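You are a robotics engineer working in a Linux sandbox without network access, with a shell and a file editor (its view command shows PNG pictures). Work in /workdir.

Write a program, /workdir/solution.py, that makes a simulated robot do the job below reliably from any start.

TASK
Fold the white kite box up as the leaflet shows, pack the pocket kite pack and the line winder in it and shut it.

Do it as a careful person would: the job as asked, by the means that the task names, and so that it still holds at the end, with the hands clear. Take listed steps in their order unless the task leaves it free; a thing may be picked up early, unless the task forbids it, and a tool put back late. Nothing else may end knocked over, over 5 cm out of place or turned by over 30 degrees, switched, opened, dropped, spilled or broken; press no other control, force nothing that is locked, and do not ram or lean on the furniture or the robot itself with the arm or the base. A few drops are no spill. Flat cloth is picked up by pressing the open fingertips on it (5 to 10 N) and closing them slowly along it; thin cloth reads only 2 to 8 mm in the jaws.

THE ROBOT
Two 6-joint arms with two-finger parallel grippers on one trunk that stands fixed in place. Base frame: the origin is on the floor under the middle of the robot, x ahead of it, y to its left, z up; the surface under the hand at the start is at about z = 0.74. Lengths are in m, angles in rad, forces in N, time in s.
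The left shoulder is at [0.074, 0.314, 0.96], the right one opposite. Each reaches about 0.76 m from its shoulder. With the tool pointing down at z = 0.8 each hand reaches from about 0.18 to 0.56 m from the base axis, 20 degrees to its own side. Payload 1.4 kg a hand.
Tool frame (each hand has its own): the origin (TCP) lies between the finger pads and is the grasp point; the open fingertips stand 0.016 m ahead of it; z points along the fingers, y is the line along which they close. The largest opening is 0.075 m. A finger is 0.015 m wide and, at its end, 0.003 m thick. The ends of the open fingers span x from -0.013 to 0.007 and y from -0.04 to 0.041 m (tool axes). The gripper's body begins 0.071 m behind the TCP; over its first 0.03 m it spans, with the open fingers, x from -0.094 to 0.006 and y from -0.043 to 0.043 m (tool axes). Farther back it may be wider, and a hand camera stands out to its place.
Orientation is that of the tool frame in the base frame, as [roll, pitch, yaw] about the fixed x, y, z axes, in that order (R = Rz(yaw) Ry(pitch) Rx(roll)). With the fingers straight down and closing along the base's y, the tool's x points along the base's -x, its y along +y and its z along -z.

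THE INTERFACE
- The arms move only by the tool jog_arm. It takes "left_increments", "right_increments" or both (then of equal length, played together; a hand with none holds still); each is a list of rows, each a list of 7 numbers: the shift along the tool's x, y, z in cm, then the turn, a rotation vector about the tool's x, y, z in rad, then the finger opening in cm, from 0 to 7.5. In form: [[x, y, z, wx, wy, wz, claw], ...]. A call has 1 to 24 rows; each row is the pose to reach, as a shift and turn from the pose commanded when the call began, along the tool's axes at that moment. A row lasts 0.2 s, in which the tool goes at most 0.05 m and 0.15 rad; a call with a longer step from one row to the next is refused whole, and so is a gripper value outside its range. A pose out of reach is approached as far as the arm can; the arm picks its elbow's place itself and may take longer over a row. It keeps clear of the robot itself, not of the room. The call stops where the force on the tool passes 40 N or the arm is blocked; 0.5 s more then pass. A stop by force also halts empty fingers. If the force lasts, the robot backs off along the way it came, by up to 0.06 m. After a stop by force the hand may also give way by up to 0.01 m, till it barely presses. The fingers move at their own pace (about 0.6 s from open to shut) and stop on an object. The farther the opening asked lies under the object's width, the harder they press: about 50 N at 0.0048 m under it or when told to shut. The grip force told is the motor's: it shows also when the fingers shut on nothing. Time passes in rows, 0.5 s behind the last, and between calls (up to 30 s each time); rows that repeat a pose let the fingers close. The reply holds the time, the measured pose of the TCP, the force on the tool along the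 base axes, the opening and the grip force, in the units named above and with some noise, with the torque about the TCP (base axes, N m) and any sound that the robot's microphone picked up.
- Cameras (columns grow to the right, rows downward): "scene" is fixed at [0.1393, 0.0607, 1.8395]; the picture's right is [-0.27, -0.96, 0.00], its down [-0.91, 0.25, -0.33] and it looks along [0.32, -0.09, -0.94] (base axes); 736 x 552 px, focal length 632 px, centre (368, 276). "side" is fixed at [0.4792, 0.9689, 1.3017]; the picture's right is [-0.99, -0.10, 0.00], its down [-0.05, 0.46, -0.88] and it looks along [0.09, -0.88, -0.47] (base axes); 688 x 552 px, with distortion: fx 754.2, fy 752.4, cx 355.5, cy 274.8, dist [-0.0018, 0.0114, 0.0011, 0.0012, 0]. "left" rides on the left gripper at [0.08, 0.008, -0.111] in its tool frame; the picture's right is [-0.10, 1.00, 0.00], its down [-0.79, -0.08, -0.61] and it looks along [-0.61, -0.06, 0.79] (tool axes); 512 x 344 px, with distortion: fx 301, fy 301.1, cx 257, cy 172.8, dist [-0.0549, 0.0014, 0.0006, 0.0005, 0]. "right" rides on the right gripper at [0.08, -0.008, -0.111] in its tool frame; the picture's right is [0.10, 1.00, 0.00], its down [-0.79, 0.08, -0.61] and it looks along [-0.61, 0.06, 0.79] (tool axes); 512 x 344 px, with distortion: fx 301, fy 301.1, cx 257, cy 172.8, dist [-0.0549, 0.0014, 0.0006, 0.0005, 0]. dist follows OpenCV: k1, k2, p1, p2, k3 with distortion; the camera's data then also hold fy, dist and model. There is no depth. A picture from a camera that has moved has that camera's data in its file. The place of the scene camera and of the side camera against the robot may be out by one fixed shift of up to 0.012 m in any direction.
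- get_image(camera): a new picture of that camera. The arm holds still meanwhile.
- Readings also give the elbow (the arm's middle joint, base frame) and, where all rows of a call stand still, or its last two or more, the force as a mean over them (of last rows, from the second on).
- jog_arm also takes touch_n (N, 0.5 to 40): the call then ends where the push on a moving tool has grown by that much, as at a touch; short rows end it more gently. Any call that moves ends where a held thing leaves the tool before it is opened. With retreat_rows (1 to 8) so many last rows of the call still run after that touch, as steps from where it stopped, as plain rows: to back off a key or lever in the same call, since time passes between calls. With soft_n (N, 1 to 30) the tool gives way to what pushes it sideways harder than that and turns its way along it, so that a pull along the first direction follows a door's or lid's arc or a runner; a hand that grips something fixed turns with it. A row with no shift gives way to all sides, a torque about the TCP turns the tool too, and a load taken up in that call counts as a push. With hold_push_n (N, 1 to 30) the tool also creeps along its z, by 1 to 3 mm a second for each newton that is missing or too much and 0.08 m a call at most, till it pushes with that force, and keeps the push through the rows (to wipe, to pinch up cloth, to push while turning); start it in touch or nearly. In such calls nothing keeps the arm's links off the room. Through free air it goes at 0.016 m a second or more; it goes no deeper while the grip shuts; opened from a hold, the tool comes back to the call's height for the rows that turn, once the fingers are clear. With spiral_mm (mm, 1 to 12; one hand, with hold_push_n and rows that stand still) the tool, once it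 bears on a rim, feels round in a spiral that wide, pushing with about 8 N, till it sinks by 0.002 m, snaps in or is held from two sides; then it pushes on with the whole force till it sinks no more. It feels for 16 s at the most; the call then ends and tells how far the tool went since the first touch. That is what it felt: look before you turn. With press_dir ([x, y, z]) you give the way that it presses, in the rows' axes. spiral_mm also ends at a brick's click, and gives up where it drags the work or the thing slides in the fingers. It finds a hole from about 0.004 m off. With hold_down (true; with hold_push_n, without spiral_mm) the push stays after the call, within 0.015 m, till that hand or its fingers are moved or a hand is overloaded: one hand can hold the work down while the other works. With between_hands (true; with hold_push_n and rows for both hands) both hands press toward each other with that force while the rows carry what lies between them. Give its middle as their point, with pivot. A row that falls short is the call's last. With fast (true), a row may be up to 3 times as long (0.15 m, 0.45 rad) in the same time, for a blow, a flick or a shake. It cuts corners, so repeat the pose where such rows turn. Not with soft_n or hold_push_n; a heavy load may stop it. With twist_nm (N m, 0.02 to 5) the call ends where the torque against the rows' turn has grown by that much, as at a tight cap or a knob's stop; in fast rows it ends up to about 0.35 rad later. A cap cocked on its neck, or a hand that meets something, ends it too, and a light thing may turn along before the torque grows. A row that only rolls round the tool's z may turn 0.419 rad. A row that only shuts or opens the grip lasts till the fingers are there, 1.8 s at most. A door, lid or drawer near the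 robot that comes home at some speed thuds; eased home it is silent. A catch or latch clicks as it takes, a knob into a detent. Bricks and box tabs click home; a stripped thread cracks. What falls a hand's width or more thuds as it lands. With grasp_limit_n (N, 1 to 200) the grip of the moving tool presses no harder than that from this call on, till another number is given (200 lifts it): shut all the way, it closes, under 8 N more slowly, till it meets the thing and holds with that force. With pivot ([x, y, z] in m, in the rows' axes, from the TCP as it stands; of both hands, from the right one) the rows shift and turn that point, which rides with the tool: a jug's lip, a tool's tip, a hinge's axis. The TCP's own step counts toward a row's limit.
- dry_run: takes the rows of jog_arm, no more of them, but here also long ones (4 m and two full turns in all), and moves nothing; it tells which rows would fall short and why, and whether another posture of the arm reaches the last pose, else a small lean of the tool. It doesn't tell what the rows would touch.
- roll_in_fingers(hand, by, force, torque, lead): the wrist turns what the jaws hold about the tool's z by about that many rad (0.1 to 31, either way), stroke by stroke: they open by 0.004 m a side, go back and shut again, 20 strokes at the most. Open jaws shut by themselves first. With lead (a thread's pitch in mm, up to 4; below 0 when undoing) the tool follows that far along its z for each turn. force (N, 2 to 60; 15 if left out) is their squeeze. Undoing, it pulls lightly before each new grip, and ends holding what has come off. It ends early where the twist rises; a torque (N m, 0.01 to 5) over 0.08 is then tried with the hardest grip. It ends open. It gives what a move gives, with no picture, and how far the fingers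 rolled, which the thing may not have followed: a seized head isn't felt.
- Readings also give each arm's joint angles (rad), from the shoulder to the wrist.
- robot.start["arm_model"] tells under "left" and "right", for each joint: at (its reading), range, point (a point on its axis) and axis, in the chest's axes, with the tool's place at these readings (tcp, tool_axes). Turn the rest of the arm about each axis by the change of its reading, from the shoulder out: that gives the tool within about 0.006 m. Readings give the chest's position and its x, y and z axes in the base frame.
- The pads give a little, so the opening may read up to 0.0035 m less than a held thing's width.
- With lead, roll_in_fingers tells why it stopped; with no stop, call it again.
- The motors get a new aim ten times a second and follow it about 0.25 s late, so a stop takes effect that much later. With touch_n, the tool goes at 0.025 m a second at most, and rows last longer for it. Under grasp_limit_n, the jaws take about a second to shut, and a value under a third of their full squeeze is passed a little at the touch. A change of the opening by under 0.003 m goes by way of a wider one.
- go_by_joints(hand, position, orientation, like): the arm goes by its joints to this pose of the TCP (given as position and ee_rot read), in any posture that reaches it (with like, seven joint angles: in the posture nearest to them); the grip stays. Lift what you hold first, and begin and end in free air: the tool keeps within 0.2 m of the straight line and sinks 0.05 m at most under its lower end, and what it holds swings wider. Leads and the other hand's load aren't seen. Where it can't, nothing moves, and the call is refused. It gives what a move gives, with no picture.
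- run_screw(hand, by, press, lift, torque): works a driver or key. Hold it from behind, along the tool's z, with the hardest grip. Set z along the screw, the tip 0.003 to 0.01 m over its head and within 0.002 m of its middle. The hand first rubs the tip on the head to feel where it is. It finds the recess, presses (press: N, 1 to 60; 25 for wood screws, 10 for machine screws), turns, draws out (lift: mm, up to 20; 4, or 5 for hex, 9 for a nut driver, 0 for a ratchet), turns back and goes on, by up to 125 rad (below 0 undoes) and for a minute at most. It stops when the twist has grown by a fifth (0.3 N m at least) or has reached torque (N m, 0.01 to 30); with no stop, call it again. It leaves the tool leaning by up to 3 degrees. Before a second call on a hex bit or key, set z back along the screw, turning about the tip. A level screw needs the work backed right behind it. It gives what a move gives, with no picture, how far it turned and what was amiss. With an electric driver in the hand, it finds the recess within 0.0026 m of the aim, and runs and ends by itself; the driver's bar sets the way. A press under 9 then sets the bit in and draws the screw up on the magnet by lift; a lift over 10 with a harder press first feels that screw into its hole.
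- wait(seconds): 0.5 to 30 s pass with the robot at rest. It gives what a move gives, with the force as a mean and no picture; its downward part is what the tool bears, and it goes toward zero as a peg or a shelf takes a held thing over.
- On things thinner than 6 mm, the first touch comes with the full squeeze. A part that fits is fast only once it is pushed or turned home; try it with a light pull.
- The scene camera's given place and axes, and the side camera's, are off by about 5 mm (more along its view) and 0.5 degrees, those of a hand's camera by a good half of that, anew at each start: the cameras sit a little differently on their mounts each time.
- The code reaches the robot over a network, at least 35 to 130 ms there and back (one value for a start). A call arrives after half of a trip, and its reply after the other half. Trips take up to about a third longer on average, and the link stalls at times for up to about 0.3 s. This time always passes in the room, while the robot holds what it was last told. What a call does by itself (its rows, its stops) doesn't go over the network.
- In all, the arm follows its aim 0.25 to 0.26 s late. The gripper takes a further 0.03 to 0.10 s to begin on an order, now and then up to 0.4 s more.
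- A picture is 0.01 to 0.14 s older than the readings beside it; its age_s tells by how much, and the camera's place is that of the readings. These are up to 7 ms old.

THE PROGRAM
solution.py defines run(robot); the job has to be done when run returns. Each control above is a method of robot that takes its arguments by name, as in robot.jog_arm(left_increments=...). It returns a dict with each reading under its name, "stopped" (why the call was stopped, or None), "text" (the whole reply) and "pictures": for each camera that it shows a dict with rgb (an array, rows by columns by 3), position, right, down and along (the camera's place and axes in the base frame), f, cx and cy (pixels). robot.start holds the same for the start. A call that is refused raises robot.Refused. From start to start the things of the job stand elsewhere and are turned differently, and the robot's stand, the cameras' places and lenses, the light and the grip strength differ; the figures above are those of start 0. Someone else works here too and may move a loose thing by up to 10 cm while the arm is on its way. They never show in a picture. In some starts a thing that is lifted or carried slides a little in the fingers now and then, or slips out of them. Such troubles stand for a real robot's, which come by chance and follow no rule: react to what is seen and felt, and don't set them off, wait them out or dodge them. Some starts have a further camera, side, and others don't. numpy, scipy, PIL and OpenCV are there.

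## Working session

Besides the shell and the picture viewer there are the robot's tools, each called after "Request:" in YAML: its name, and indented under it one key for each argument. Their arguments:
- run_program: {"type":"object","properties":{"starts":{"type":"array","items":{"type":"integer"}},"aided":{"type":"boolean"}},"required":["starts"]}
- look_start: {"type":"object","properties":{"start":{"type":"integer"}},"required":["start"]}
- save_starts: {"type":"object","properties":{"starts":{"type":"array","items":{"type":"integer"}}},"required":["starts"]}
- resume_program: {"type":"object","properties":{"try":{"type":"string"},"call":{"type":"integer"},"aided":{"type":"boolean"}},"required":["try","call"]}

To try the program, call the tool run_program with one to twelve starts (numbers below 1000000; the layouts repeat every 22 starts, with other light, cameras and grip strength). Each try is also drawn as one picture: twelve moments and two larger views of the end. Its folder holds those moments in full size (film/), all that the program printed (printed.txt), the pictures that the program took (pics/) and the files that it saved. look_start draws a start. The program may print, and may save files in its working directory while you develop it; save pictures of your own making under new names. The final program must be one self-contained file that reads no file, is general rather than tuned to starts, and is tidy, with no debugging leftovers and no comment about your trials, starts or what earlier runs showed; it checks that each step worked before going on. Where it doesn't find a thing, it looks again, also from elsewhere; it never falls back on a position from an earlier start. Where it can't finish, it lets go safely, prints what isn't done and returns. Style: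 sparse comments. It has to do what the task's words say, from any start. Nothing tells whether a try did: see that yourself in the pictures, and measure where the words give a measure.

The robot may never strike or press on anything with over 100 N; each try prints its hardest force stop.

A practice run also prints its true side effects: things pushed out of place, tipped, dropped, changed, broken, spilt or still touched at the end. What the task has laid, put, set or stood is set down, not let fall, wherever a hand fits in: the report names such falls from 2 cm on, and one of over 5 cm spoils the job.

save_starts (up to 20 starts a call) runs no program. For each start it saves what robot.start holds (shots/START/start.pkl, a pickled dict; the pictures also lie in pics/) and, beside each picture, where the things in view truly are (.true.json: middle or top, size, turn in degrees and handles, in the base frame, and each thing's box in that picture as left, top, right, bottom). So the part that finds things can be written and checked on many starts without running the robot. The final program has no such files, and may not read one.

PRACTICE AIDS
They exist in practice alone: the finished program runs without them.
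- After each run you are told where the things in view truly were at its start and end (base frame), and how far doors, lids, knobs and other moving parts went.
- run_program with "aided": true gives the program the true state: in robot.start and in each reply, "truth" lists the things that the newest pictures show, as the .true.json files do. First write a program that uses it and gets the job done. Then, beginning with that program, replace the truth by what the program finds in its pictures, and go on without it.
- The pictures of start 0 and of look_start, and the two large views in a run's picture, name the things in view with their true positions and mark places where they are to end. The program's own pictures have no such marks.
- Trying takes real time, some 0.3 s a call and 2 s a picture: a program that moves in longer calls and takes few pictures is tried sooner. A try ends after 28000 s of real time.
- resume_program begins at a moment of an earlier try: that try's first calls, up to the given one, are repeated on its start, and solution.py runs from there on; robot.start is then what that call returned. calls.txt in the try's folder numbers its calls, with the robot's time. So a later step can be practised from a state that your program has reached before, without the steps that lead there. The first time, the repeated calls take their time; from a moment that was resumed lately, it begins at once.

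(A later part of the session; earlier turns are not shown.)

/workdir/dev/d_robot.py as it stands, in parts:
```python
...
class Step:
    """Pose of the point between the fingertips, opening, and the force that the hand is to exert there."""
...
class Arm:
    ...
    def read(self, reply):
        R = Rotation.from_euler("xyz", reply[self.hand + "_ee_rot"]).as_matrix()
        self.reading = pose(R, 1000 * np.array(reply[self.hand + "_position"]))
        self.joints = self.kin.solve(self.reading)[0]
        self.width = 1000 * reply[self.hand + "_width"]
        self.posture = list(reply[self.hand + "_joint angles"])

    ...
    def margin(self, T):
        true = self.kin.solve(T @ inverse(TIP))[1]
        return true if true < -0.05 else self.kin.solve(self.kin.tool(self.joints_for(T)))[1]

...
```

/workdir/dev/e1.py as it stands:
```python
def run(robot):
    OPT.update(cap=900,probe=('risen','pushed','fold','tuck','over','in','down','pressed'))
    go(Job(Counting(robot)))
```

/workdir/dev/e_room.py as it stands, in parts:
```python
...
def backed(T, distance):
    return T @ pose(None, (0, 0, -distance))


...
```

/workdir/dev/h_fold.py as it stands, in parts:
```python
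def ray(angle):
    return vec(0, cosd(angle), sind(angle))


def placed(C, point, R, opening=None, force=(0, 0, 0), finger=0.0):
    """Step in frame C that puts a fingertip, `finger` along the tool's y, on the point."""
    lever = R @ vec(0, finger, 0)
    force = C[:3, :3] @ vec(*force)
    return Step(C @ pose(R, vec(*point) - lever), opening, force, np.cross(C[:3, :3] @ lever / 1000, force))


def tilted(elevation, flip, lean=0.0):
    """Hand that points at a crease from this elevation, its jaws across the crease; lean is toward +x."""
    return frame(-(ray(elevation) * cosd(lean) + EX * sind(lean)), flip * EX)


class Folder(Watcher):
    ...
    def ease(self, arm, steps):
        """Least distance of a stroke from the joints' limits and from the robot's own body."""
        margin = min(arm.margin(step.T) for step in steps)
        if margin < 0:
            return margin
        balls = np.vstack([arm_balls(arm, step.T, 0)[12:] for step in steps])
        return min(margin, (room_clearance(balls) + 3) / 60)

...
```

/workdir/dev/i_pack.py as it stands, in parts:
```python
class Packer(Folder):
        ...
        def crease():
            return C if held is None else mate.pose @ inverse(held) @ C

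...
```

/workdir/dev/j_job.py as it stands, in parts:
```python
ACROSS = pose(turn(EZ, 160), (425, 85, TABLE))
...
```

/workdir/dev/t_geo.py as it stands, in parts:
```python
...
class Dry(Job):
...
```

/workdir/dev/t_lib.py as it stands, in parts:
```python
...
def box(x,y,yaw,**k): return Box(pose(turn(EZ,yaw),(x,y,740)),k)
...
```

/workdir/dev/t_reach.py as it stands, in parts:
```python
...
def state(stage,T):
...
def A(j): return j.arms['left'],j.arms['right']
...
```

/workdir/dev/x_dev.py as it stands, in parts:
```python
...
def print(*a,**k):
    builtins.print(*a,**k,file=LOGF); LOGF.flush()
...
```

```bash
cd /workdir && ls runs | tail -30; for s in 0 5 8 18; do echo "=== $s"; cut -c1-220 runs/072_start$s/log.txt | sed -n '/raise the front wall/,/raise the back wall/p' | head -60; done
```

```text
069_start8
069_start9
070_start0
070_start10
070_start13
070_start14
070_start15
070_start16
070_start17
070_start18
070_start19
070_start20
070_start21
070_start5
071_start0
071_start1
071_start18
071_start2
071_start21
071_start3
071_start4
071_start5
071_start6
071_start7
071_start8
071_start9
072_start0
072_start18
072_start5
072_start8
=== 0
== state2 at call 129: raise the front wall (cpu 19)
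147 raise_back [452, 87] 160 e[-9, 1]+0 front=84(+5) back=21 F90 B21 q0.80
152   risen [452, 87] 160 back=62
      l tip [ 27.9 -10.6   2.7] aim [ 28.8 -10.4   3. ] F [ -1.    0.2 -13.6] w 0.0
      r tip [34.5 85.1 45.2] aim [35.  88.9 42.4] F [0.3 2.4 0.8] w 0.0
158   pushed [454, 91] 163 front=91 back=112 lid=6 fe-=-11
      l tip [ 35.2 -64.7   6. ] aim [ 35.  -59.5  10.5] F [-0.5  3.2  0.3] w 0.0
      r tip [35.7 53.8  3.3] aim [35.  14.  31.7] F [ 0.4 -6.6 -3.6] w 0.0
165 raise_back [456, 94] 163 e[-8, 2]-0 front=87 back=58 lid=1 F87 B58 q0.77
177 bring_to [434, 83] 160 e[-8, 2]+1 back=56 F86 B56 q0.78
183 raise_back [434, 83] 160 e[-9, 2]+1 front=86(+3) F89 B56 q0.78
188   risen [434, 83] 160 back=62
      l tip [ 28.5 -11.6   3.1] aim [ 29.4 -10.5   3. ] F [ -0.5   0.2 -14.4] w 0.0
      r tip [35.6 88.1 43.8] aim [35.  88.9 42.4] F [-0.4  0.3 -0.1] w 0.0
194   pushed [434, 85] 160 front=94 back=114 lid=5
      l tip [ 34.8 -63.7   8.5] aim [ 35.  -59.5  10.5] F [-1.2  3.5 -0. ] w 0.0
      r tip [38.6 54.5  4. ] aim [35.  14.  31.7] F [ 0.  -6.8 -3.7] w 0.0
201 raise_back [436, 88] 161 e[-8, 2]+0 front=87 back=60 lid=1 F87 B60 q0.77
207 raise_back [436, 88] 161 e[-8, 2]+1  F87 B60 q0.76
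212   risen [436, 88] 161 
      l tip [ 28.  -10.9   3.4] aim [ 29.9 -10.6   3. ] F [ -0.4   0.2 -14.5] w 0.0
      r tip [34.7 86.  46.5] aim [35.  88.9 42.4] F [-0.3  0.9 -0.1] w 0.0
218   pushed [438, 90] 162 front=93 back=114 lid=5
      l tip [ 34.5 -62.7   8.1] aim [ 35.  -59.5  10.5] F [-0.8  3.   0.1] w 0.0
      r tip [36.9 55.5  3.9] aim [35.  14.  31.7] F [ 1.  -5.6 -2.8] w 0.0
225 raise_back [442, 94] 163 e[-9, 2]+1 front=87 back=61 lid=1 F87 B61 q0.77
231 raise_back [442, 94] 163 e[-9, 1]+1  F87 B61 q0.78
236   risen [442, 94] 163 
      l tip [ 28.5 -10.6   3.5] aim [ 29.8 -10.5   3. ] F [  0.1   0.1 -14.2] w 0.0
      r tip [36.1 88.8 43.2] aim [35.  88.9 42.4] F [-0.3  0.5  0.2] w 0.0
242   pushed [441, 97] 163 front=95 back=114 lid=5
      l tip [ 35.4 -63.6   9. ] aim [ 35.  -59.5  10.5] F [-1.1  3.5 -0. ] w 0.0
      r tip [39.  54.1  4. ] aim [35.  14.  31.7] F [ 0.1 -5.9 -3.3] w 0.0
249 raise_back [444, 99] 165 e[-9, 2]-0 front=87 back=61 lid=1 F87 B61 q0.78
255 raise_back [444, 99] 165 e[-9, 1]-0  F87 B61 q0.76
260   risen [444, 99] 165 lid=-1
      l tip [ 29.1 -11.7   3.5] aim [ 29.6 -10.8   3. ] F [ -1.7   0.6 -15.9] w 0.0
      r tip [33.5 87.9 44. ] aim [35.  88.9 42.4] F [0.6 1.2 0.4] w 0.0
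266   pushed [445, 97] 164 front=96 back=115 lid=2
      l tip [ 34.7 -60.   10.1] aim [ 35.  -59.5  10.5] F [0.1 1.9 0.3] w 0.0
      r tip [38.4 52.9 15.1] aim [35.  14.  31.7] F [-0.9 -9.5 -8.3] w 0.0
273 raise_back [448, 104] 166 e[-8, 2]-0 front=87 back=62 F87 B62 q0.76
TROUBLE 273 Trouble('the back wall does not stand') ['raise_back:1679', 'attempts:1646']
282 carry_out [448, 104] 166 e[-8, 2]-0  F87 B62 q0.78
    284 miss 5.2 0.008 left slide
294 bring_to [435, 86] 160 e[-8, 2]+0 back=58 F87 B58 q0.78
300 raise_back [435, 86] 160 e[-9, 2]+0 front=86(+5) F92 B58 q0.78
305   risen [435, 86] 160 back=62 lid=0
      l tip [ 29.9 -11.9   3.4] aim [ 29.2 -10.9   3. ] F [ -0.9   0.3 -14.4] w 0.0
      r tip [36.2 89.7 41.6] aim [35.  88.9 42.4] F [-0.2  0.3  0.1] w 0.0
311   pushed [435, 88] 160 front=92 back=115 lid=5
      l tip [ 34.8 -63.5   7.2] aim [ 35.  -59.5  10.5] F [-0.9  2.8  0.2] w 0.0
      r tip [39.  54.9  4.1] aim [35.  14.  31.7] F [-0.2 -6.8 -3.9] w 0.0
318 raise_back [439, 92] 161 e[-9, 2]+0 front=87 back=62 lid=1 F87 B62 q0.76
324 raise_back [439, 92] 161 e[-9, 1]+1  F87 B62 q0.76
329   risen [439, 92] 161 
      l tip [ 28.  -11.2   3.1] aim [ 29.6 -10.7   3. ] F [ -1.2   0.3 -14.9] w 0.0
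      r tip [34.3 88.2 42.8] aim [35.  88.9 42.4] F [0.4 1.1 0.4] w 0.0
335   pushed [439, 91] 161 front=95 back=115 lid=2
      l tip [ 35.7 -60.4   9.9] aim [ 35.  -59.5  10.5] F [-0.8  2.3  0. ] w 0.0
=== 5
== state2 at call 169: raise the front wall (cpu 20)
187 raise_back [436, 87] 158 e[-5, 4]-0 back=22 F86 B21 q0.83
192   risen [436, 87] 158 front=85 back=62
      l tip [ 31. -12.   3.] aim [29.5 -9.7  3. ] F [ -1.    0.2 -13.5] w 0.0
      r tip [34.7 85.  48.5] aim [35.  88.9 42.4] F [0.3 1.1 0.4] w 0.0
198   pushed [438, 91] 160 front=90 back=113 lid=6 fe+=-11
      l tip [ 35.  -64.4   5.2] aim [ 35.  -59.5  10.5] F [-0.9  3.2  0.4] w 0.0
      r tip [36.6 54.1  2.7] aim [35.  14.  31.7] F [ 0.3 -6.8 -3.6] w 0.0
205 raise_back [441, 94] 160 e[-4, 4]-0 front=87 back=58 lid=1 F87 B58 q0.82
211 raise_back [441, 94] 160 e[-5, 4]-0  F87 B58 q0.80
216   risen [441, 94] 160 back=61
      l tip [ 28.7 -10.9   3.1] aim [29.6 -9.9  3. ] F [ -0.8   0.2 -13.5] w 0.0
      r tip [35.4 88.4 45.3] aim [35.  88.9 42.4] F [-0.2  0.3  0.1] w 0.0
222   pushed [444, 96] 161 front=92 back=114 lid=5 fe-=-11
      l tip [ 34.9 -62.7   7.5] aim [ 35.  -59.5  10.5] F [-0.8  2.8  0.3] w 0.0
      r tip [37.4 55.3  3.2] aim [35.  14.  31.7] F [ 0.2 -6.9 -3.8] w 0.0
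229 raise_back [446, 100] 161 e[-5, 4]+0 front=87 back=60 lid=1 F87 B60 q0.81
241 bring_to [432, 83] 161 e[-5, 5]-0 back=58 F86 B57 q0.80
247 raise_back [432, 83] 161 e[-5, 5]-0 front=85 F85 B57 q0.78
252   risen [432, 83] 161 back=62
      l tip [ 28.2 -11.5   3.5] aim [ 29.8 -10.    3. ] F [ -0.3   0.2 -14.2] w 0.0
      r tip [35.  86.5 46.5] aim [35.  88.9 42.4] F [-0.6  0.3 -0.4] w 0.0
258   pushed [433, 83] 161 front=91 back=115
      l tip [ 35.9 -60.6   8.5] aim [ 35.  -59.5  10.5] F [-0.9  2.5  0. ] w 0.0
      r tip [38.8 52.4 15.9] aim [35.  14.  31.7] F [-0.2 -8.  -7.5] w 0.0
265 raise_back [438, 90] 162 e[-5, 4]+0 front=87 back=61 F87 B61 q0.80
271 raise_back [438, 90] 162 e[-6, 4]+0  F87 B61 q0.78
276   risen [438, 90] 162 
      l tip [ 29.  -10.5   3.6] aim [ 29.9 -10.1   3. ] F [ -0.1   0.2 -14.4] w 0.0
      r tip [35.7 85.4 48.3] aim [35.  88.9 42.4] F [-0.7  0.5 -0.2] w 0.0
282   pushed [439, 86] 163 back=138 be+=-4 be-=-4
      l tip [ 36.6 -57.8  10.5] aim [ 35.  -59.5  10.5] F [-0.5  1.3  0.1] w 0.0
      r tip [37.4 32.2 30.8] aim [35.  14.  31.7] F [ 0.  -6.1 -8.4] w 0.0
289 raise_back [441, 91] 163 e[-5, 4]-0 back=80 be+=-1 F87 B79 q0.77
== state3 at call 289: raise the back wall (cpu 31)
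=== 8
== state2 at call 135: raise the front wall (cpu 17)
153 raise_back [428, 82] 161 e[2, -2]+0 back=21 F87 B21 q0.82
158   risen [428, 82] 161 back=63
      l tip [ 28.4 -10.8   3.7] aim [ 29.5 -10.    3. ] F [  0.2   0.1 -14.1] w 0.0
      r tip [33.2 84.1 53.8] aim [35.  88.9 42.4] F [-0.4 -1.  -2. ] w 0.0
164   pushed [430, 85] 164 tilt 2 front=92 back=111 lid=5 fe+=-11 fe-=-10
      l tip [ 37.3 -61.8   6.7] aim [ 35.  -59.5  10.5] F [-1.   2.9  0. ] w 0.0
      r tip [38.  57.4  3.3] aim [35.  14.  31.7] F [ 0.2 -7.7 -3.9] w 0.0
171 raise_back [435, 90] 164 e[3, -2]-0 front=87 back=57 lid=1 F86 B57 q0.83
177 raise_back [435, 90] 164 e[1, -2]-0  F88 B56 q0.81
182   risen [435, 90] 164 back=63
      l tip [ 28.4 -11.7   3.7] aim [ 29.3 -11.1   3. ] F [  0.4   0.  -13.9] w 0.0
      r tip [33.5 83.6 53.5] aim [35.  88.9 42.4] F [-0.3 -0.6 -1.2] w 0.0
188   pushed [436, 91] 166 front=92 back=113 lid=5
      l tip [ 36.7 -62.1   7.2] aim [ 35.  -59.5  10.5] F [-0.9  2.9  0.1] w 0.0
      r tip [38.  56.2  3.4] aim [35.  14.  31.7] F [-0.7 -9.2 -5.1] w 0.0
195 raise_back [440, 95] 165 e[3, -1]-0 front=87 back=59 lid=0 F86 B59 q0.85
201 raise_back [440, 95] 165 e[2, -2]+0  F88 B59 q0.82
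206   risen [440, 95] 165 back=62
      l tip [ 30.8 -12.2   3.7] aim [ 29.6 -11.2   3. ] F [ -0.9   0.4 -15.1] w 0.0
      r tip [36.7 85.4 49. ] aim [35.  88.9 42.4] F [-0.2  0.3  0. ] w 0.0
212   pushed [441, 93] 166 front=89 back=136
      l tip [ 36.2 -59.6   8.7] aim [ 35.  -59.5  10.5] F [-0.7  2.2  0. ] w 0.0
      r tip [39.3 41.5 22.4] aim [35.  14.  31.7] F [-0.9 -7.6 -8.6] w 0.0
219 raise_back [444, 99] 166 e[3, -1]-1 front=87 back=76 F87 B76 q0.82
231 bring_to [425, 86] 160 e[2, 0]+0 back=74 F86 B73 q0.76
237 raise_back [425, 86] 160 e[1, -2]+0 back=74(-3) F85 B71 q0.79
242   risen [425, 86] 160 back=76
      l tip [ 27.5 -13.5   3.7] aim [ 29.  -12.5   3. ] F [ -0.7   0.3 -14.5] w 0.0
      r tip [35.3 88.6 43.2] aim [35.  88.9 42.4] F [-0.  0. -0.] w 0.0
248   pushed [424, 81] 161 back=140 be+=-6 be-=-6
      l tip [ 36.  -57.5   8.8] aim [ 35.  -59.5  10.5] F [-0.3  1.2  0.1] w 0.0
      r tip [36.5 29.8 33.1] aim [35.  14.  31.7] F [-0.3 -6.2 -9.7] w 0.0
255 raise_back [425, 85] 161 e[2, -1]-0 back=82 be+=-1 F86 B82 q0.82
== state3 at call 255: raise the back wall (cpu 28)
=== 18
== state2 at call 162: raise the front wall (cpu 20)
180 raise_back [434, 99] 163 e[-12, -3]+0 back=22 F86 B22 q0.89
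185   risen [434, 99] 163 back=61
      l tip [ 31.  -12.    4.2] aim [ 30.8 -10.5   3. ] F [  0.4   0.1 -14.2] w 0.0
      r tip [33.5 84.6 50.8] aim [35.  88.9 42.4] F [0.3 0.7 0.1] w 0.0
191   pushed [437, 103] 166 front=89 back=111 lid=6
      l tip [ 36.5 -64.1   7.2] aim [ 35.  -59.5  10.5] F [-1.4  3.8 -0. ] w 0.0
      r tip [34.2 53.4  3.5] aim [35.  14.  31.7] F [ 0.1 -7.8 -4.3] w 0.0
198 raise_back [440, 106] 165 e[-12, -2]+0 front=87 back=57 lid=1 F87 B57 q0.83
204 raise_back [440, 106] 165 e[-12, -2]+0  F87 B57 q0.82
209   risen [440, 106] 165 back=61
      l tip [ 29.3 -11.2   4.3] aim [ 30.1 -10.1   3. ] F [ -1.    0.4 -15.5] w 0.0
      r tip [35.3 86.  47.1] aim [35.  88.9 42.4] F [0.1 0.7 0.2] w 0.0
215   pushed [443, 107] 167 front=90 back=113 lid=5 fe+=-12 fe-=-11
      l tip [ 36.3 -61.6   7.7] aim [ 35.  -59.5  10.5] F [-0.8  2.7  0.1] w 0.0
      r tip [35.6 55.7  2.8] aim [35.  14.  31.7] F [ 1.2 -5.7 -2.6] w 0.0
222 raise_back [446, 113] 166 e[-12, -1]+0 front=87 back=59 lid=1 F87 B59 q0.85
234 bring_to [439, 89] 160 e[-12, -1]-0 front=86 back=56 F85 B56 q0.85
240 raise_back [439, 89] 160 e[-12, -1]-0  F85 B56 q0.84
245   risen [439, 89] 160 back=60
      l tip [ 28.9 -11.9   4. ] aim [ 30.2 -10.6   3. ] F [ -0.8   0.3 -14.4] w 0.0
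      r tip [33.8 91.  42.4] aim [35.  88.9 42.4] F [-0. -0. -0.] w 0.0
251   pushed [440, 90] 162 front=92 back=113 lid=5
      l tip [ 36.6 -60.5   9.1] aim [ 35.  -59.5  10.5] F [-0.9  2.4  0. ] w 0.0
      r tip [33.7 56.9  2.8] aim [35.  14.  31.7] F [ 0.7 -7.5 -3.8] w 0.0
258 raise_back [444, 97] 162 e[-12, -1]-0 front=87 back=60 lid=1 F87 B60 q0.87
264 raise_back [444, 97] 162 e[-12, -1]-1  F85 B60 q0.85
269   risen [444, 97] 162 front=85
      l tip [ 28.2 -11.9   4. ] aim [ 30.3 -10.    3. ] F [ -1.2   0.3 -14.9] w 0.0
      r tip [36.8 87.2 48.1] aim [35.  88.9 42.4] F [-0.3  0.2 -0.2] w 0.0
275   pushed [449, 99] 164 front=91 back=113 lid=5
      l tip [ 35.8 -61.7   8.5] aim [ 35.  -59.5  10.5] F [-1.   2.7  0. ] w 0.0
      r tip [34.8 55.3  2.6] aim [35.  14.  31.7] F [ 0.7 -6.3 -3.2] w 0.0
282 raise_back [451, 105] 164 e[-12, -2]-0 front=87 back=60 lid=1 F87 B60 q0.85
288 raise_back [451, 105] 164 e[-12, -2]-0  F86 B60 q0.86
293   risen [451, 105] 164 front=85
      l tip [ 29.7 -11.8   4. ] aim [30.2 -9.9  3. ] F [ -0.5   0.3 -14.7] w 0.0
      r tip [36.2 87.6 46.4] aim [35.  88.9 42.4] F [-0.1  0.2  0. ] w 0.0
299   pushed [456, 107] 166 front=90 back=112 lid=5
      l tip [ 36.1 -62.1   8.1] aim [ 35.  -59.5  10.5] F [-0.9  2.8  0.2] w 0.0
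      r tip [34.5 54.9  2.7] aim [35.  14.  31.7] F [ 0.4 -7.  -3.7] w 0.0
306 raise_back [459, 112] 166 e[-12, -2]-0 front=87 back=61 lid=1 F87 B61 q0.85
TROUBLE 306 Trouble('the back wall does not stand') ['raise_back:1679', 'attempts:1646']
315 carry_out [459, 112] 166 e[-12, -2]-0  F87 B61 q0.84
327 bring_to [437, 89] 160 e[-12, -1]-0 back=58 F86 B58 q0.86
333 raise_back [437, 89] 160 e[-12, -1]-0  F85 B58 q0.85
338   risen [437, 89] 160 back=61
      l tip [ 31.3 -10.7   3.7] aim [ 29.9 -10.2   3. ] F [ -1.1   0.3 -14.6] w 0.0
      r tip [36.2 88.8 46.4] aim [35.  88.9 42.4] F [-0.5 -0.6 -1.3] w 0.0
344   pushed [440, 91] 162 front=92 back=114 lid=5
      l tip [ 34.9 -61.6   9. ] aim [ 35.  -59.5  10.5] F [-0.7  2.6  0.2] w 0.0
      r tip [35.2 56.2  3. ] aim [35.  14.  31.7] F [ 0.7 -6.4 -3.2] w 0.0
351 raise_back [443, 98] 162 e[-12, -2]-0 front=87 back=62 lid=1 F87 B62 q0.87
357 raise_back [443, 98] 162 e[-12, -2]-0  F86 B62 q0.87
362   risen [443, 98] 162 
      l tip [ 29.7 -11.5   4.1] aim [ 30.1 -10.2   3. ] F [ -1.7   0.4 -15.7] w 0.0
      r tip [33.8 86.5 45.7] aim [35.  88.9 42.4] F [0.3 0.8 0.3] w 0.0
368   pushed [446, 99] 164 front=92 back=113 lid=5
      l tip [ 35.3 -61.6   8.5] aim [ 35.  -59.5  10.5] F [-0.8  2.5  0.2] w 0.0
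      r tip [35.4 55.5  2.7] aim [35.  14.  31.7] F [ 1.  -5.6 -2.7] w 0.0
```

```bash
cd /workdir && sed -n '/def push_back_wall/,/def slide/p' old/dev_070/h_fold.py; sed -n '/def raise_back/,/def bring_to/p' old/dev_070/j_job.py
```

```text
    def push_back_wall(self, arm, along=35.0, end=146.0):
        """One hand holds the base while the other gets under the lid and pushes the wall over. It ends alone,
        its fingertips lodged in the lid's crease."""
        C, mate = self.box.crease("back"), self.other(arm)

        def step(flip, radius, angle, elevation, push=0.0, down=0.0):
            point = radius * ray(angle) + 4 * ray(angle - 90) + along * np.interp(radius, (60, 190), (1, -0.3)) * EX
            return placed(C, point, tilted(elevation, flip), 0, push * ray(angle + 90) - down * EZ)

        def steps(flip):
            under = ((225, 8, 40), (190, 7, 40), (190, 25, 40, 0.5), (175, 45, 40, 1), (140, 58, 40, 1), (90, 58, 38, 1.5))
            return ([step(flip, *row) for row in under] + [step(flip, 65, a, max(38, a - 45), 2.5) for a in (58, 75, 90, 105, 118)],
                    [step(flip, r, a, 72 + (a - 120) / 4, 2.5, 3 + (a - 120) / 4) for r, a in np.linspace((64, 120), (59, end), 4)])

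        flip = self.best_flip(arm, lambda flip: sum(steps(flip), []))
        first, second = steps(flip)
        self.travel(arm, first[0].T, 0)
        self.move({arm: first + second[:1]}, 70)
        T = mate.aim.T
        out = backed(raised(T, 20), 70)
        self.move({mate: [Step(T), Step(raised(T, 20)), Step(out), Step(pose(None, 10 * EZ - 135 * C[:3, 1]) @ out)]})
        self.move({arm: second + [step(flip, 58, end + 4, 79, 3, 12)]}, 40, rest=3)
        self.probe("pushed")
        self.note(self.robot.wait(seconds=4))
        self.move({arm: [step(flip, 62, a, a / 2 + 5) for a in np.linspace(end, 95, 5)] + [step(flip, 62, 70, 45), step(flip, 130, 55, 45)]}, 60)

    def slide(self, goal):
    def raise_back(self):
        for _ in self.attempts(lambda: self.box.angle("back") > 78, "the back wall does not stand", 5):
            if not 5 < self.box.angle("back") < 40:
                self.bring_to(ACROSS, 25, 8)
            if not self.broken:
                self.tip_up(self.left)
                self.box = self.box.bent({"back": 22})
            self.level_base(self.left)
            self.look({"back": (0, 85)}, [self.left])
            self.broken = self.box.angle("back") > 13
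            if self.broken:
                self.push_back_wall(self.right)
                self.box = self.box.bent({"back": 85, ("back ear", 1): -11, ("back ear", -1): -11})
                self.look({"back": (0, 100), ("back ear", 1): (-28, 5), ("back ear", -1): (-28, 5)})
            else:
                self.unhold(self.left)

    def bring_to(self, goal, distance=10, angle=4):
```

```bash
cd /workdir && for d in runs/070_start*; do echo "=== $d"; cut -c1-150 $d/log.txt | sed -n '/raise the front wall/,/raise the back wall/p' | grep -E "pushed|r tip|raise_back|TROUBLE|NOTE" | head -9; done
```

```text
=== runs/070_start0
146 raise_back [453, 88] 160 e[-9, 2]+0 front=87(+6) back=21 F93 B21 q0.79
153   pushed [461, 106] 158 back=113 lid=3
      r tip [34.8 35.6  3.4] aim [35.   8.3 34. ] F [ 1.5  0.  -6.8] w 0.0
160 raise_back [481, 162] 178 e[-10, 3]-0 back=68 lid=1 F86 B68 q0.75
178 raise_back [437, 83] 160 e[-10, 2]+0  F83 B65 q0.77
185   pushed [442, 101] 158 tilt 6 back=109 lid=4
      r tip [40.9 40.5  3.6] aim [35.   8.3 34. ] F [-0.8 -4.1 -9.5] w 0.0
192 raise_back [466, 177] -176 e[-9, 2]+0 back=68 lid=1 F83 B68 q0.73
210 raise_back [433, 85] 160 e[-10, 1]+0  F81 B66 q0.76
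=== runs/070_start10
181 raise_back [429, 90] 164 e[2, 5]-0 back=21 F87 B21 q0.80
188   pushed [430, 93] 163 front=86 back=144 be+=-14 be-=-14
      r tip [35.3  7.5 39.3] aim [35.   8.3 34. ] F [  0.7  -0.3 -14.3] w 0.0
195 raise_back [431, 95] 163 e[1, 5]-0 back=86 be+=-13 F86 B86 q0.77
=== runs/070_start13
158 raise_back [451, 89] 158 e[-3, 0]+1 back=21 F86 B20 q0.80
165   pushed [454, 94] 158 front=85 back=143 be+=-12 be-=-12
      r tip [33.8  4.9 38.7] aim [35.   8.3 34. ] F [  0.4  -0.2 -14.1] w 0.0
172 raise_back [457, 102] 156 e[-3, 0]+0 back=85 be+=-11 F86 B85 q0.77
=== runs/070_start14
170 raise_back [429, 90] 163 e[2, 1]+0 back=21 F85 B21 q0.89
177   pushed [431, 96] 163 front=86 back=143 be+=-13 be-=-13
      r tip [32.3  2.3 40.7] aim [35.   8.3 34. ] F [ -0.7  -3.7 -16.2] w 0.0
184 raise_back [431, 97] 163 e[2, 1]+0 back=85 F86 B85 q0.74
=== runs/070_start15
162 raise_back [432, 86] 160 e[3, 1]-1 front=85(+4) back=22 F89 B21 q0.85
169   pushed [433, 88] 160 back=144 be+=-14 be-=-14
      r tip [33.3  8.1 39.4] aim [35.   8.3 34. ] F [ -0.5  -4.7 -16.8] w 0.0
176 raise_back [434, 89] 159 e[1, 1]-0 back=86 be+=-12 F85 B86 q0.76
=== runs/070_start16
186 raise_back [431, 97] 159 e[6, -2]-0 front=85 back=21 F86 B21 q0.81
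193   pushed [434, 106] 159 back=144 be+=-13 be-=-13
      r tip [31.6  0.4 41.9] aim [35.   8.3 34. ] F [  0.3  -1.9 -15.1] w 0.0
200 raise_back [434, 106] 158 e[6, -2]+0 back=85 be+=-12(+7) F85 B85 q0.74
=== runs/070_start17
182 raise_back [434, 93] 163 e[0, -1]-0 back=21 F86 B21 q0.80
189   pushed [436, 98] 162 back=144 be+=-14 be-=-14
      r tip [32.1  5.5 39.7] aim [35.   8.3 34. ] F [ -0.4  -3.8 -16.1] w 0.0
196 raise_back [435, 100] 162 e[0, -1]-1 back=85 be+=-12 F86 B86 q0.71
=== runs/070_start18
186 raise_back [432, 94] 163 e[-12, -1]+0 back=21 F87 B21 q0.89
  NOTE 191 push_back_wall:1201 the right forearm leant on something, up to 4 N
193   pushed [452, 286] 174 tilt 4 back=48 fe+=-12
      r tip [38.9 34.7  2.7] aim [35.   8.3 34. ] F [-0.1 -2.5 -8. ] w 0.0
200 raise_back [453, 287] 174 e[-33, -194]-11 back=48(+36) be+=0(-11) be-=0(-11) F87 B85 q0.00
218 raise_back [427, 92] 160 e[-12, -1]-0  F84 B47 q0.81
  NOTE 223 push_back_wall:1201 the right forearm leant on something, up to 7 N
225   pushed [458, 283] 170 tilt 9 back=52
      r tip [35.2 35.5  2.6] aim [35.   8.3 34. ] F [ 2.   2.  -4.9] w 0.0
=== runs/070_start19
176 raise_back [438, 99] 163 e[-8, -3]-0 front=86(+6) back=21 F91 B21 q0.89
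183   pushed [439, 103] 163 back=143 be+=-12 be-=-12
      r tip [34.1  4.6 40.8] aim [35.   8.3 34. ] F [ -0.9  -4.7 -16.7] w 0.0
190 raise_back [439, 105] 162 e[-7, -1]+0 back=85 F85 B85 q0.76
=== runs/070_start20
143 raise_back [438, 89] 159 e[-2, 2]+1 back=22 F87 B22 q0.89
150   pushed [439, 92] 159 back=144 be+=-15 be-=-15
      r tip [33.4  6.5 41.5] aim [35.   8.3 34. ] F [  0.2  -2.8 -15.9] w 0.0
157 raise_back [440, 94] 158 e[-2, 2]+1 back=86 F86 B86 q0.75
=== runs/070_start21
188 raise_back [440, 87] 157 e[-2, 0]-0 front=86(+2) back=22 F88 B22 q0.89
  NOTE 192 push_back_wall:1200 left hand out of reach, approached as far as the arm can: row 14 (row 14: joint 4 at its end (1 is at the shou
195   pushed [442, 90] 157 back=144 be+=-14 be-=-14
      r tip [34.   5.5 39.2] aim [35.   8.3 34. ] F [ -0.6  -4.2 -16.2] w 0.0
203 raise_back [442, 93] 156 e[-2, 0]+0 back=85 be+=-12(+8) F85 B85 q0.73
=== runs/070_start5
197 raise_back [433, 82] 161 e[-5, 4]-1 front=87(+3) back=21 F90 B21 q0.83
204   pushed [461, 153] 161 back=96 lid=2
      r tip [36.7 32.5  2.6] aim [35.   8.3 34. ] F [ 1.  -0.5 -6.4] w 0.0
211 raise_back [470, 183] 169 e[-5, 3]+0 back=65 F86 B66 q0.81
229 raise_back [431, 80] 160 e[-5, 5]+0  F84 B62 q0.82
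236   pushed [452, 216] 179 back=76
      r tip [40.1 34.8  3. ] aim [35.   8.3 34. ] F [-0.1 -2.2 -7.7] w 0.0
243 raise_back [453, 217] 180 e[-5, 4]-0 back=65 F84 B65 q0.75
261 raise_back [431, 80] 160 e[-5, 4]+0  F82 B62 q0.82
```

```bash
cd /workdir && for d in runs/071_start{0,1,2}; do echo "=== $d"; cut -c1-150 $d/log.txt | sed -n '/raise the front wall/,/raise the back wall/p' | head -14; done; cat dev/t_reach.py dev/t_geo.py; cat /tmp/t1.py
```

```text
=== runs/071_start0
== state2 at call 130: raise the front wall (cpu 16)
148 raise_back [454, 86] 160 e[-9, 2]+1 front=86(+5) back=21 F91 B21 q0.80
153   risen [454, 86] 160 back=61
      l tip [ 28.4 -10.7   3.6] aim [ 28.6 -10.1   3. ] F [ -2.    0.4 -15.1] w 0.0
      r tip [32.6 84.7 52.6] aim [35.  88.9 42.4] F [ 0.   0.2 -0.1] w 0.0
159   pushed [449, 100] 140 back=124 lid=4 fe+=-10 fe-=-10
      l tip [-36.9 -62.    4.8] aim [-35.  -59.5  10.5] F [0.2 1.9 0.5] w 0.0
      r tip [42.5 40.7  4.5] aim [35.  14.  31.7] F [ 0.2 -3.4 -1.8] w 0.0
166 raise_back [458, 96] 148 e[-9, 2]-0 back=67 lid=1 F86 B68 q0.79
178 bring_to [434, 82] 160 e[-8, 2]+0 back=65 F86 B65 q0.76
184 raise_back [434, 82] 160 e[-8, 2]+0 front=85 F85 B65 q0.75
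189   risen [434, 82] 160 back=67 lid=-0
      l tip [ 32.8 -10.5   3.7] aim [ 29.8 -10.4   3. ] F [ -1.7   0.4 -15.4] w 0.0
      r tip [33.9 88.3 42.4] aim [35.  88.9 42.4] F [0.3 0.8 0.3] w 0.0
=== runs/071_start1
== state2 at call 153: raise the front wall (cpu 16)
171 raise_back [444, 91] 157 e[-2, -3]+0 back=21 F86 B21 q0.88
176   risen [444, 92] 158 back=61
      l tip [ 31.8 -11.7   3.3] aim [ 29.5 -10.2   3. ] F [ -2.5   0.4 -15.1] w 0.0
      r tip [35.  87.  49.3] aim [35.  88.9 42.4] F [-0.1 -0.  -0.1] w 0.0
182   pushed [442, 104] 138 front=89 back=123 lid=4 fe+=-10
      l tip [-38.4 -60.9   9.7] aim [-35.  -59.5  10.5] F [0.  1.9 0.5] w 0.0
      r tip [41.5 39.7  2.3] aim [35.  14.  31.7] F [-0.6 -4.6 -2.1] w 0.0
189 raise_back [449, 99] 147 e[-2, -3]-0 front=87 back=66 lid=1 F87 B67 q0.81
201 bring_to [427, 88] 160 e[-2, -2]-0 back=64 F86 B64 q0.84
207 raise_back [427, 88] 160 e[-2, -2]-0  F86 B64 q0.83
212   risen [427, 88] 160 front=85 back=67
      l tip [ 30.3 -11.9   3.2] aim [ 29.8 -11.1   3. ] F [ -1.4   0.4 -15. ] w 0.0
      r tip [34.6 88.1 43.8] aim [35.  88.9 42.4] F [0.2 0.4 0.2] w 0.0
=== runs/071_start2
== state2 at call 127: raise the front wall (cpu 18)
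145 raise_back [449, 91] 162 e[-10, 3]+0 back=22 F86 B21 q0.89
150   risen [449, 91] 162 front=85 back=60
      l tip [ 31.8 -11.4   4. ] aim [29.9 -9.9  3. ] F [ -1.4   0.4 -15.3] w 0.0
      r tip [34.2 87.6 49.3] aim [35.  88.9 42.4] F [-0.1 -0.  -0.1] w 0.0
156   pushed [445, 98] 142 back=122 lid=4
      l tip [-35.  -58.1   8.2] aim [-35.  -59.5  10.5] F [-0.2  1.3  0.1] w 0.0
      r tip [44.  38.4 12.8] aim [35.  14.  31.7] F [-1.3 -5.1 -5.1] w 0.0
163 raise_back [459, 97] 152 e[-11, 3]+0 back=66 lid=1 F85 B66 q0.84
175 bring_to [438, 83] 160 e[-10, 3]+0 back=63 F84 B63 q0.85
181 raise_back [438, 83] 160 e[-10, 3]+0  F84 B63 q0.88
186   risen [438, 83] 160 
      l tip [ 29.5 -11.4   4.1] aim [ 29.6 -10.2   3. ] F [ -1.3   0.4 -15.1] w 0.0
      r tip [32.2 83.8 52.6] aim [35.  88.9 42.4] F [-0.3 -0.8 -1.5] w 0.0
exec(open('/workdir/dev/t_geo.py').read())
def state(stage,T):
    a={}
    if stage>=1: a.update({'front':87,('front ear',1):-12,('front ear',-1):-12})
    if stage>=2: a.update({'back':83,('back ear',1):-5,('back ear',-1):-5})
    if stage>=3: a.update({(w+' ear',s):88 for w in('front','back') for s in (1,-1)}); a.update(front=80,back=75)
    if stage>=4: a.update(front=86,back=85)
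    if stage>=5: a.update({(p,s):v for p,v in(('outer',89.5),('top',83),('inner',96.5)) for s in(1,-1)}); a.update(back=88,front=87)
    if stage>=6: a.update({('wing',1):91,('wing',-1):91})
    if stage>=7: a.update(tuck=68,lid=2)
    if stage>=8: a.update(lid=36)
    return Box(T,a)
OPT={'v':0}
def A(j): return j.arms['left'],j.arms['right']
S=[('scoop front',0,ACROSS,lambda j,l,r:j.scoop(l,j.box.crease('front',45),58.8)),
('pinch front',0,ACROSS,lambda j,l,r:j.pinch_fold(l,j.box.crease('front',30),28,159,-20)),
('tip',1,ACROSS,lambda j,l,r:j.tip_up(l)),
('push',1,ACROSS,lambda j,l,r:(j.level_base(l),j.push_back_wall(r))),
]+[(f'ear {w} {s}',2,SQUARE,lambda j,l,r,w=w,s=s:(j.fold_ear(j.hand_at(s),w,s))) for w in('front','back') for s in(1,-1)]+[
('floor',2,SQUARE,lambda j,l,r:j.hold_floor(l))]+[
(f'stand {w} {s}',3,SQUARE,lambda j,l,r,w=w,s=s:(j.stand_wall(j.hand_at(s),w,s,93),j.let_go(j.hand_at(s)))) for w in('front','back') for s in(1,-1)]+[
(f'scoop {s}',4,SQUARE,lambda j,l,r,s=s:j.scoop(j.hand_at(s),j.box.crease(('inner',s),-15),56.4,33,(s,),22*s)) for s in(1,-1)]+[
(f'base {s}',4,SQUARE,lambda j,l,r,s=s:j.hold_base(j.hand_at(s),s)) for s in(1,-1)]+[
(f'roll {s}',4,SQUARE,lambda j,l,r,s=s:j.roll_side(j.hand_at(s),s,False)) for s in(1,-1)]+[
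('regain',4,SQUARE,lambda j,l,r:(j.box.angles.update({('outer',1):52,('top',1):56,('inner',1):61}),j.roll_side(r,1,False))),
('hold tuck',5,SQUARE,lambda j,l,r:(j.hold_tuck(l),j.let_go(l,34,45))),
('wing',5,SQUARE,lambda j,l,r:j.fold_wing(r,152)),
('tuck',6,SQUARE,lambda j,l,r:j.fold_tuck(r)),
('rim',6,SQUARE,lambda j,l,r:(j.hold_rim(l),j.unhold(l))),
('lower',7,SQUARE,lambda j,l,r:j.lower_lid(r)),
('shut',8,SQUARE,lambda j,l,r:j.shut(r))]
Arm.pose=property(lambda s:s.aim.T if hasattr(s,'aim') else s.tool_at(s.joints)@TIP)
def run_stroke(f,stage,T):
    j=Dry(state(stage,T))
    try: f(j,*A(j))
    except Trouble as e: return j,-9
    return j,min(a.margin(t.T) for a,t,o in j.rec)
def table(names=None):
  for name,stage,T,f in S:
    if names and not name.startswith(names): continue
    j,m=run_stroke(f,stage,T)
    ms=[a.margin(t.T) for a,t,o in j.rec]; i=int(np.argmin(ms)) if ms else 0
    out=[run_stroke(f,stage,pose(None,(dx,dy,0))@T@pose(turn(EZ,da)))[1] for dx,dy,da in((-15,0,0),(15,0,0),(0,-15,0),(0,15,0),(0,0,-5),(0,0,5))]
    print(f'{name:14} m={m:.2f} step {i}/{len(ms)}',why(j.rec[i][0],j.rec[i][1].T)[0] if ms else '',np.array(out))
if __name__=='__main__':
    print(np.degrees(L.kin.range).round().T); table(tuple(sys.argv[1:]))
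exec(open('/workdir/dev/t_lib.py').read())
def short(n): return n if isinstance(n,str) else ''.join(w[0] for w in n[0].split())+'+-'[n[1]<0]
def gaps(b,T,w,skip=()):
    pts=skin(w); P=apply(T,pts); out=[(P[:,2].min()-740,'table',pts[P[:,2].argmin()])]
    for n,Tp,o in zip(NAMES,b.poses(),OUTLINES):
        if n in skip: continue
        p=apply(inverse(Tp),P); e=np.roll(o,-1,0)-o; d=p[:,None,:2]-o; d-=e*np.clip((d*e).sum(2)/(e*e).sum(1),0,1)[...,None]
        D=np.sqrt(np.where(inside(o,p),0,(d*d).sum(2).min(1))+p[:,2]**2)-HALF; out.append((D.min(),short(n),pts[D.argmin()]))
    return sorted(out,key=lambda r:r[0])
class Rob:
    start=st
    def wait(s,**k): return None
class Dry(Job):
    def __init__(s,b):
        super().__init__(Rob()); s.box=b; s.rec=[]
        for a in s.arms.values(): a.aim=Step(s.rest_pose(a),0)
    def note(s,r): pass
    def probe(s,t): pass
    def travel(s,arm,T,opening=None,speed=0): s.move({arm:[Step(T,opening)]})
    def move(s,paths,*a,**k):
        for i in range(max(map(len,paths.values()))):
            for arm,p in paths.items():
                t=p[min(i,len(p)-1)]; arm.aim=Step(t.T,arm.aim.opening if t.opening is None else t.opening); arm.width=max(arm.aim.opening,3); s.rec.append((arm,arm.aim,s.other(arm).aim))
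        return True
    def report(s,skip=(),near=12,only=None):
        for i,(arm,t,o) in enumerate(s.rec):
            if only is not None and i not in only: continue
            g=gaps(s.box,t.T,t.opening,skip); bg=ball_gap(arm_balls(arm,t.T,t.opening),arm_balls(s.other(arm),o.T,o.opening))
            print(i,arm.hand[0],apply(inverse(s.box.T),t.T[:3,3]).round(),f'm{arm.margin(t.T):.2f}',f'mate{bg:.0f}' if bg<70 else '',*[f'{n}:{d:.0f}@{p.round().astype(int).tolist()}' for d,n,p in g if d<near])
def mk(x,y,yaw,front=0,back=0,ears=(0,0,0,0),**k):
    b=box(x,y,yaw,front=front,back=back,**k); b.angles.update(dict(zip([('front ear',1),('back ear',1),('front ear',-1),('back ear',-1)],ears))); return b
exec(open('/workdir/dev/t_reach.py').read().split("if __name__")[0])
j,m=run_stroke(S[3][3],1,ACROSS)
back=None
for i,(arm,t,o) in enumerate(j.rec):
    if i<7: continue
    r=j.arms['right']; TR=t.T if arm is r else o.T
    p=apply(inverse(state(1,ACROSS).crease('back')),TR[:3,3]); a=heading(p[1:])+np.degrees(4/np.linalg.norm(p[1:]))
    b=state(1,ACROSS).bent({'back':max(a,21 if i<20 else 66)})
    g=gaps(b,t.T,0); balls=arm_balls(arm,t.T,0)[22:]; wr=(b.distance(balls[:,:3])-balls[:,3]).min()
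    print(i,arm.hand[0],round(a),f'm{arm.margin(t.T):.2f} wrist{wr:.0f} room{room_clearance(balls):.0f}',*[f'{n}:{d:.0f}@{p.round().astype(int).tolist()}' for d,n,p in g if d<14 and p[2]<-20])
```

```bash
cd /workdir && cat dev/mk.sh dev/t_lib.py dev/ed.py; cat > /tmp/t2.py <<'E'
exec(open('/workdir/dev/t_reach.py').read().split("if __name__")[0])
j=Dry(state(1,ACROSS)); l,r=A(j)
for along in (45,0):
  for flip in (1,-1):
    for lean in (-20,0,15,30,40,50,60):
      C=j.box.crease('back',along)
      out=[]
      for a in (55,62,75,90,105,120,135,149):
        T=placed(C,196*ray(a),tilted(a,flip,lean)).T
        out.append(j.ease(l,[Step(T)]))
      T=placed(C,196*ray(62),tilted(62,flip,lean)).T
      print(along,flip,lean,np.array(out).round(2).tolist(),round(l.margin(backed(T,45)),2))
E
dev/mk.sh e1.py; python3 /tmp/t2.py
```

```text
#!/bin/bash
cd /workdir/dev; cat [a-w]_*.py > /dev/null; cat $(ls [a-s]_*.py) x_dev.py $1 > ../solution.py; python3 -m py_compile ../solution.py; date
import pickle,sys,glob
for f in sorted(glob.glob('/workdir/dev/[a-s]_*.py')): exec(open(f).read())
np.set_printoptions(precision=2,suppress=True,linewidth=170)
st=pickle.load(open('/workdir/shots/11/start.pkl','rb'))
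class Fake: start=st
ARM={h:Arm(st,h) for h in HANDS}
L,R=ARM['left'],ARM['right']
def marg(arm,T): return arm.kin.solve(T@inverse(TIP))[1]
def why(arm,T):
    q,m=arm.kin.solve(T@inverse(TIP)); return np.degrees(q).round(),round(m,2)
def box(x,y,yaw,**k): return Box(pose(turn(EZ,yaw),(x,y,740)),k)
def skin(width=0):
    """points on the gripper, fingertip frame"""
    pts=[]
    prof=[(0,-7,8,3),(-35,-30,9,7.5),(-72,-58,9,24),(-91,-94,9,24)]
    for z in np.arange(0,-92,-7.):
        x0,x1,t=[np.interp(-z,[-p[0] for p in prof],[p[i] for p in prof]) for i in (1,2,3)]
        for x in np.linspace(x0,x1,4):
            for s in (1,-1): pts+=[(x,s*(width/2+t),z),(x,s*width/2,z)]
    pts+=[(x,y,z) for x in np.linspace(-94,7,6) for y in np.linspace(-45,45,5) for z in (-86,-115)]
    pts+=[(-44+34*cosd(a),34*sind(a),z) for a in range(0,360,45) for z in (-140,-170,-200,-230)]
    pts+=[(88+x,y,-132+z) for x in (-22,22) for y in (-25,25) for z in (-22,22)]+[(x,0,-140) for x in (10,35,60)]
    return np.array(pts)
def gap(b,T,pts):
    P=apply(T,pts); return min(b.distance(P).min(),P[:,2].min()-740)
def sub(f,a,b,n=1):
    f='/workdir/dev/'+f; s=open(f).read(); assert s.count(a)>=1,(f,a); open(f,'w').write(s.replace(a,b) if n==0 else s.replace(a,b,n))
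def fn(f,name,text):
    """replace method/function `name` (or insert before it if text starts with +)"""
    import re
    f='/workdir/dev/'+f; s=open(f).read(); m=re.search(r'^( *)def '+name+r'\(',s,re.M); a=m.start(); ind=len(m.group(1))
    e=re.search(r'\n\n+(?= {0,%d}\S)'%ind,s[a:]); b=a+e.start() if e else len(s.rstrip('\n'))
    if text.startswith('+'): s=s[:a]+text[1:].strip('\n')+'\n\n'+('\n' if ind==0 else '')+s[a:]
    elif text=='': s=s[:a]+s[b:].lstrip('\n')
    else: s=s[:a]+text.strip('\n')+s[b:]
    open(f,'w').write(s)
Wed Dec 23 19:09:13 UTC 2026
45 1 -20 [-1.13, -0.96, -0.67, -0.52, -0.51, -0.4, -0.6, -0.7] -1.27
45 1 0 [-0.74, -0.55, -0.28, 0.1, 0.24, 0.25, 0.15, -0.09] -0.78
45 1 15 [-0.39, -0.13, 0.25, 0.49, 0.63, 0.67, 0.61, 0.41] -0.39
45 1 30 [0.15, 0.38, 0.65, 0.86, 1.0, 0.99, 0.67, 0.43] 0.19
45 1 40 [-0.01, 0.16, 0.58, 0.95, 0.88, 0.79, 0.68, 0.42] 0.5
45 1 50 [-0.01, 0.12, 0.37, 0.7, 0.68, 0.58, 0.56, 0.47] 0.62
45 1 60 [0.07, 0.18, 0.4, 0.65, 0.49, 0.4, 0.37, 0.41] 0.53
45 -1 -20 [-0.74, -0.71, -0.59, -0.77, -1.08, -0.74, -0.41, -0.38] -0.85
45 -1 0 [-0.57, -0.26, -0.45, -0.69, -0.97, -0.89, -0.56, -0.24] -0.6
45 -1 15 [-0.19, -0.28, -0.45, -0.65, -0.87, -1.05, -0.77, -0.45] -0.22
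45 -1 30 [-0.27, -0.35, -0.49, -0.64, -0.78, -0.92, -1.08, -0.88] -0.25
45 -1 40 [-0.37, -0.44, -0.55, -0.65, -0.73, -0.8, -0.85, -0.88] -0.31
45 -1 50 [-0.55, -0.59, -0.65, -0.68, -0.7, -0.68, -0.63, -0.52] -0.42
45 -1 60 [-0.82, -0.81, -0.79, -0.75, -0.69, -0.6, -0.46, -0.28] -0.62
0 1 -20 [-1.48, -1.3, -1.02, -0.76, -0.6, -0.56, -0.63, -0.8] -1.62
0 1 0 [-1.03, -0.84, -0.52, -0.2, 0.07, 0.11, -0.02, -0.43] -1.07
0 1 15 [-0.63, -0.43, 0.12, 0.4, 0.55, 0.61, 0.56, 0.36] -0.6
0 1 30 [0.07, 0.33, 0.61, 0.83, 0.97, 1.0, 0.69, 0.44] 0.13
0 1 40 [0.54, 0.7, 0.92, 1.1, 1.05, 0.96, 0.71, 0.45] 0.52
0 1 50 [0.59, 0.7, 0.92, 0.99, 0.84, 0.75, 0.73, 0.52] 0.66
0 1 60 [0.55, 0.65, 0.86, 0.79, 0.65, 0.56, 0.54, 0.46] 0.59
0 -1 -20 [-1.01, -0.83, -0.63, -0.8, -1.07, -0.76, -0.44, -0.76] -1.15
0 -1 0 [-0.53, -0.48, -0.51, -0.74, -0.98, -0.91, -0.61, -0.3] -0.55
0 -1 15 [-0.27, -0.36, -0.52, -0.71, -0.89, -1.07, -0.84, -0.56] -0.31
0 -1 30 [-0.38, -0.46, -0.58, -0.7, -0.81, -0.9, -1.01, -1.04] -0.37
0 -1 40 [-0.51, -0.57, -0.65, -0.71, -0.76, -0.78, -0.79, -0.75] -0.45
0 -1 50 [-0.71, -0.73, -0.75, -0.75, -0.73, -0.68, -0.59, -0.44] -0.59
0 -1 60 [-0.98, -0.95, -0.88, -0.81, -0.72, -0.6, -0.44, -0.24] -0.81
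```

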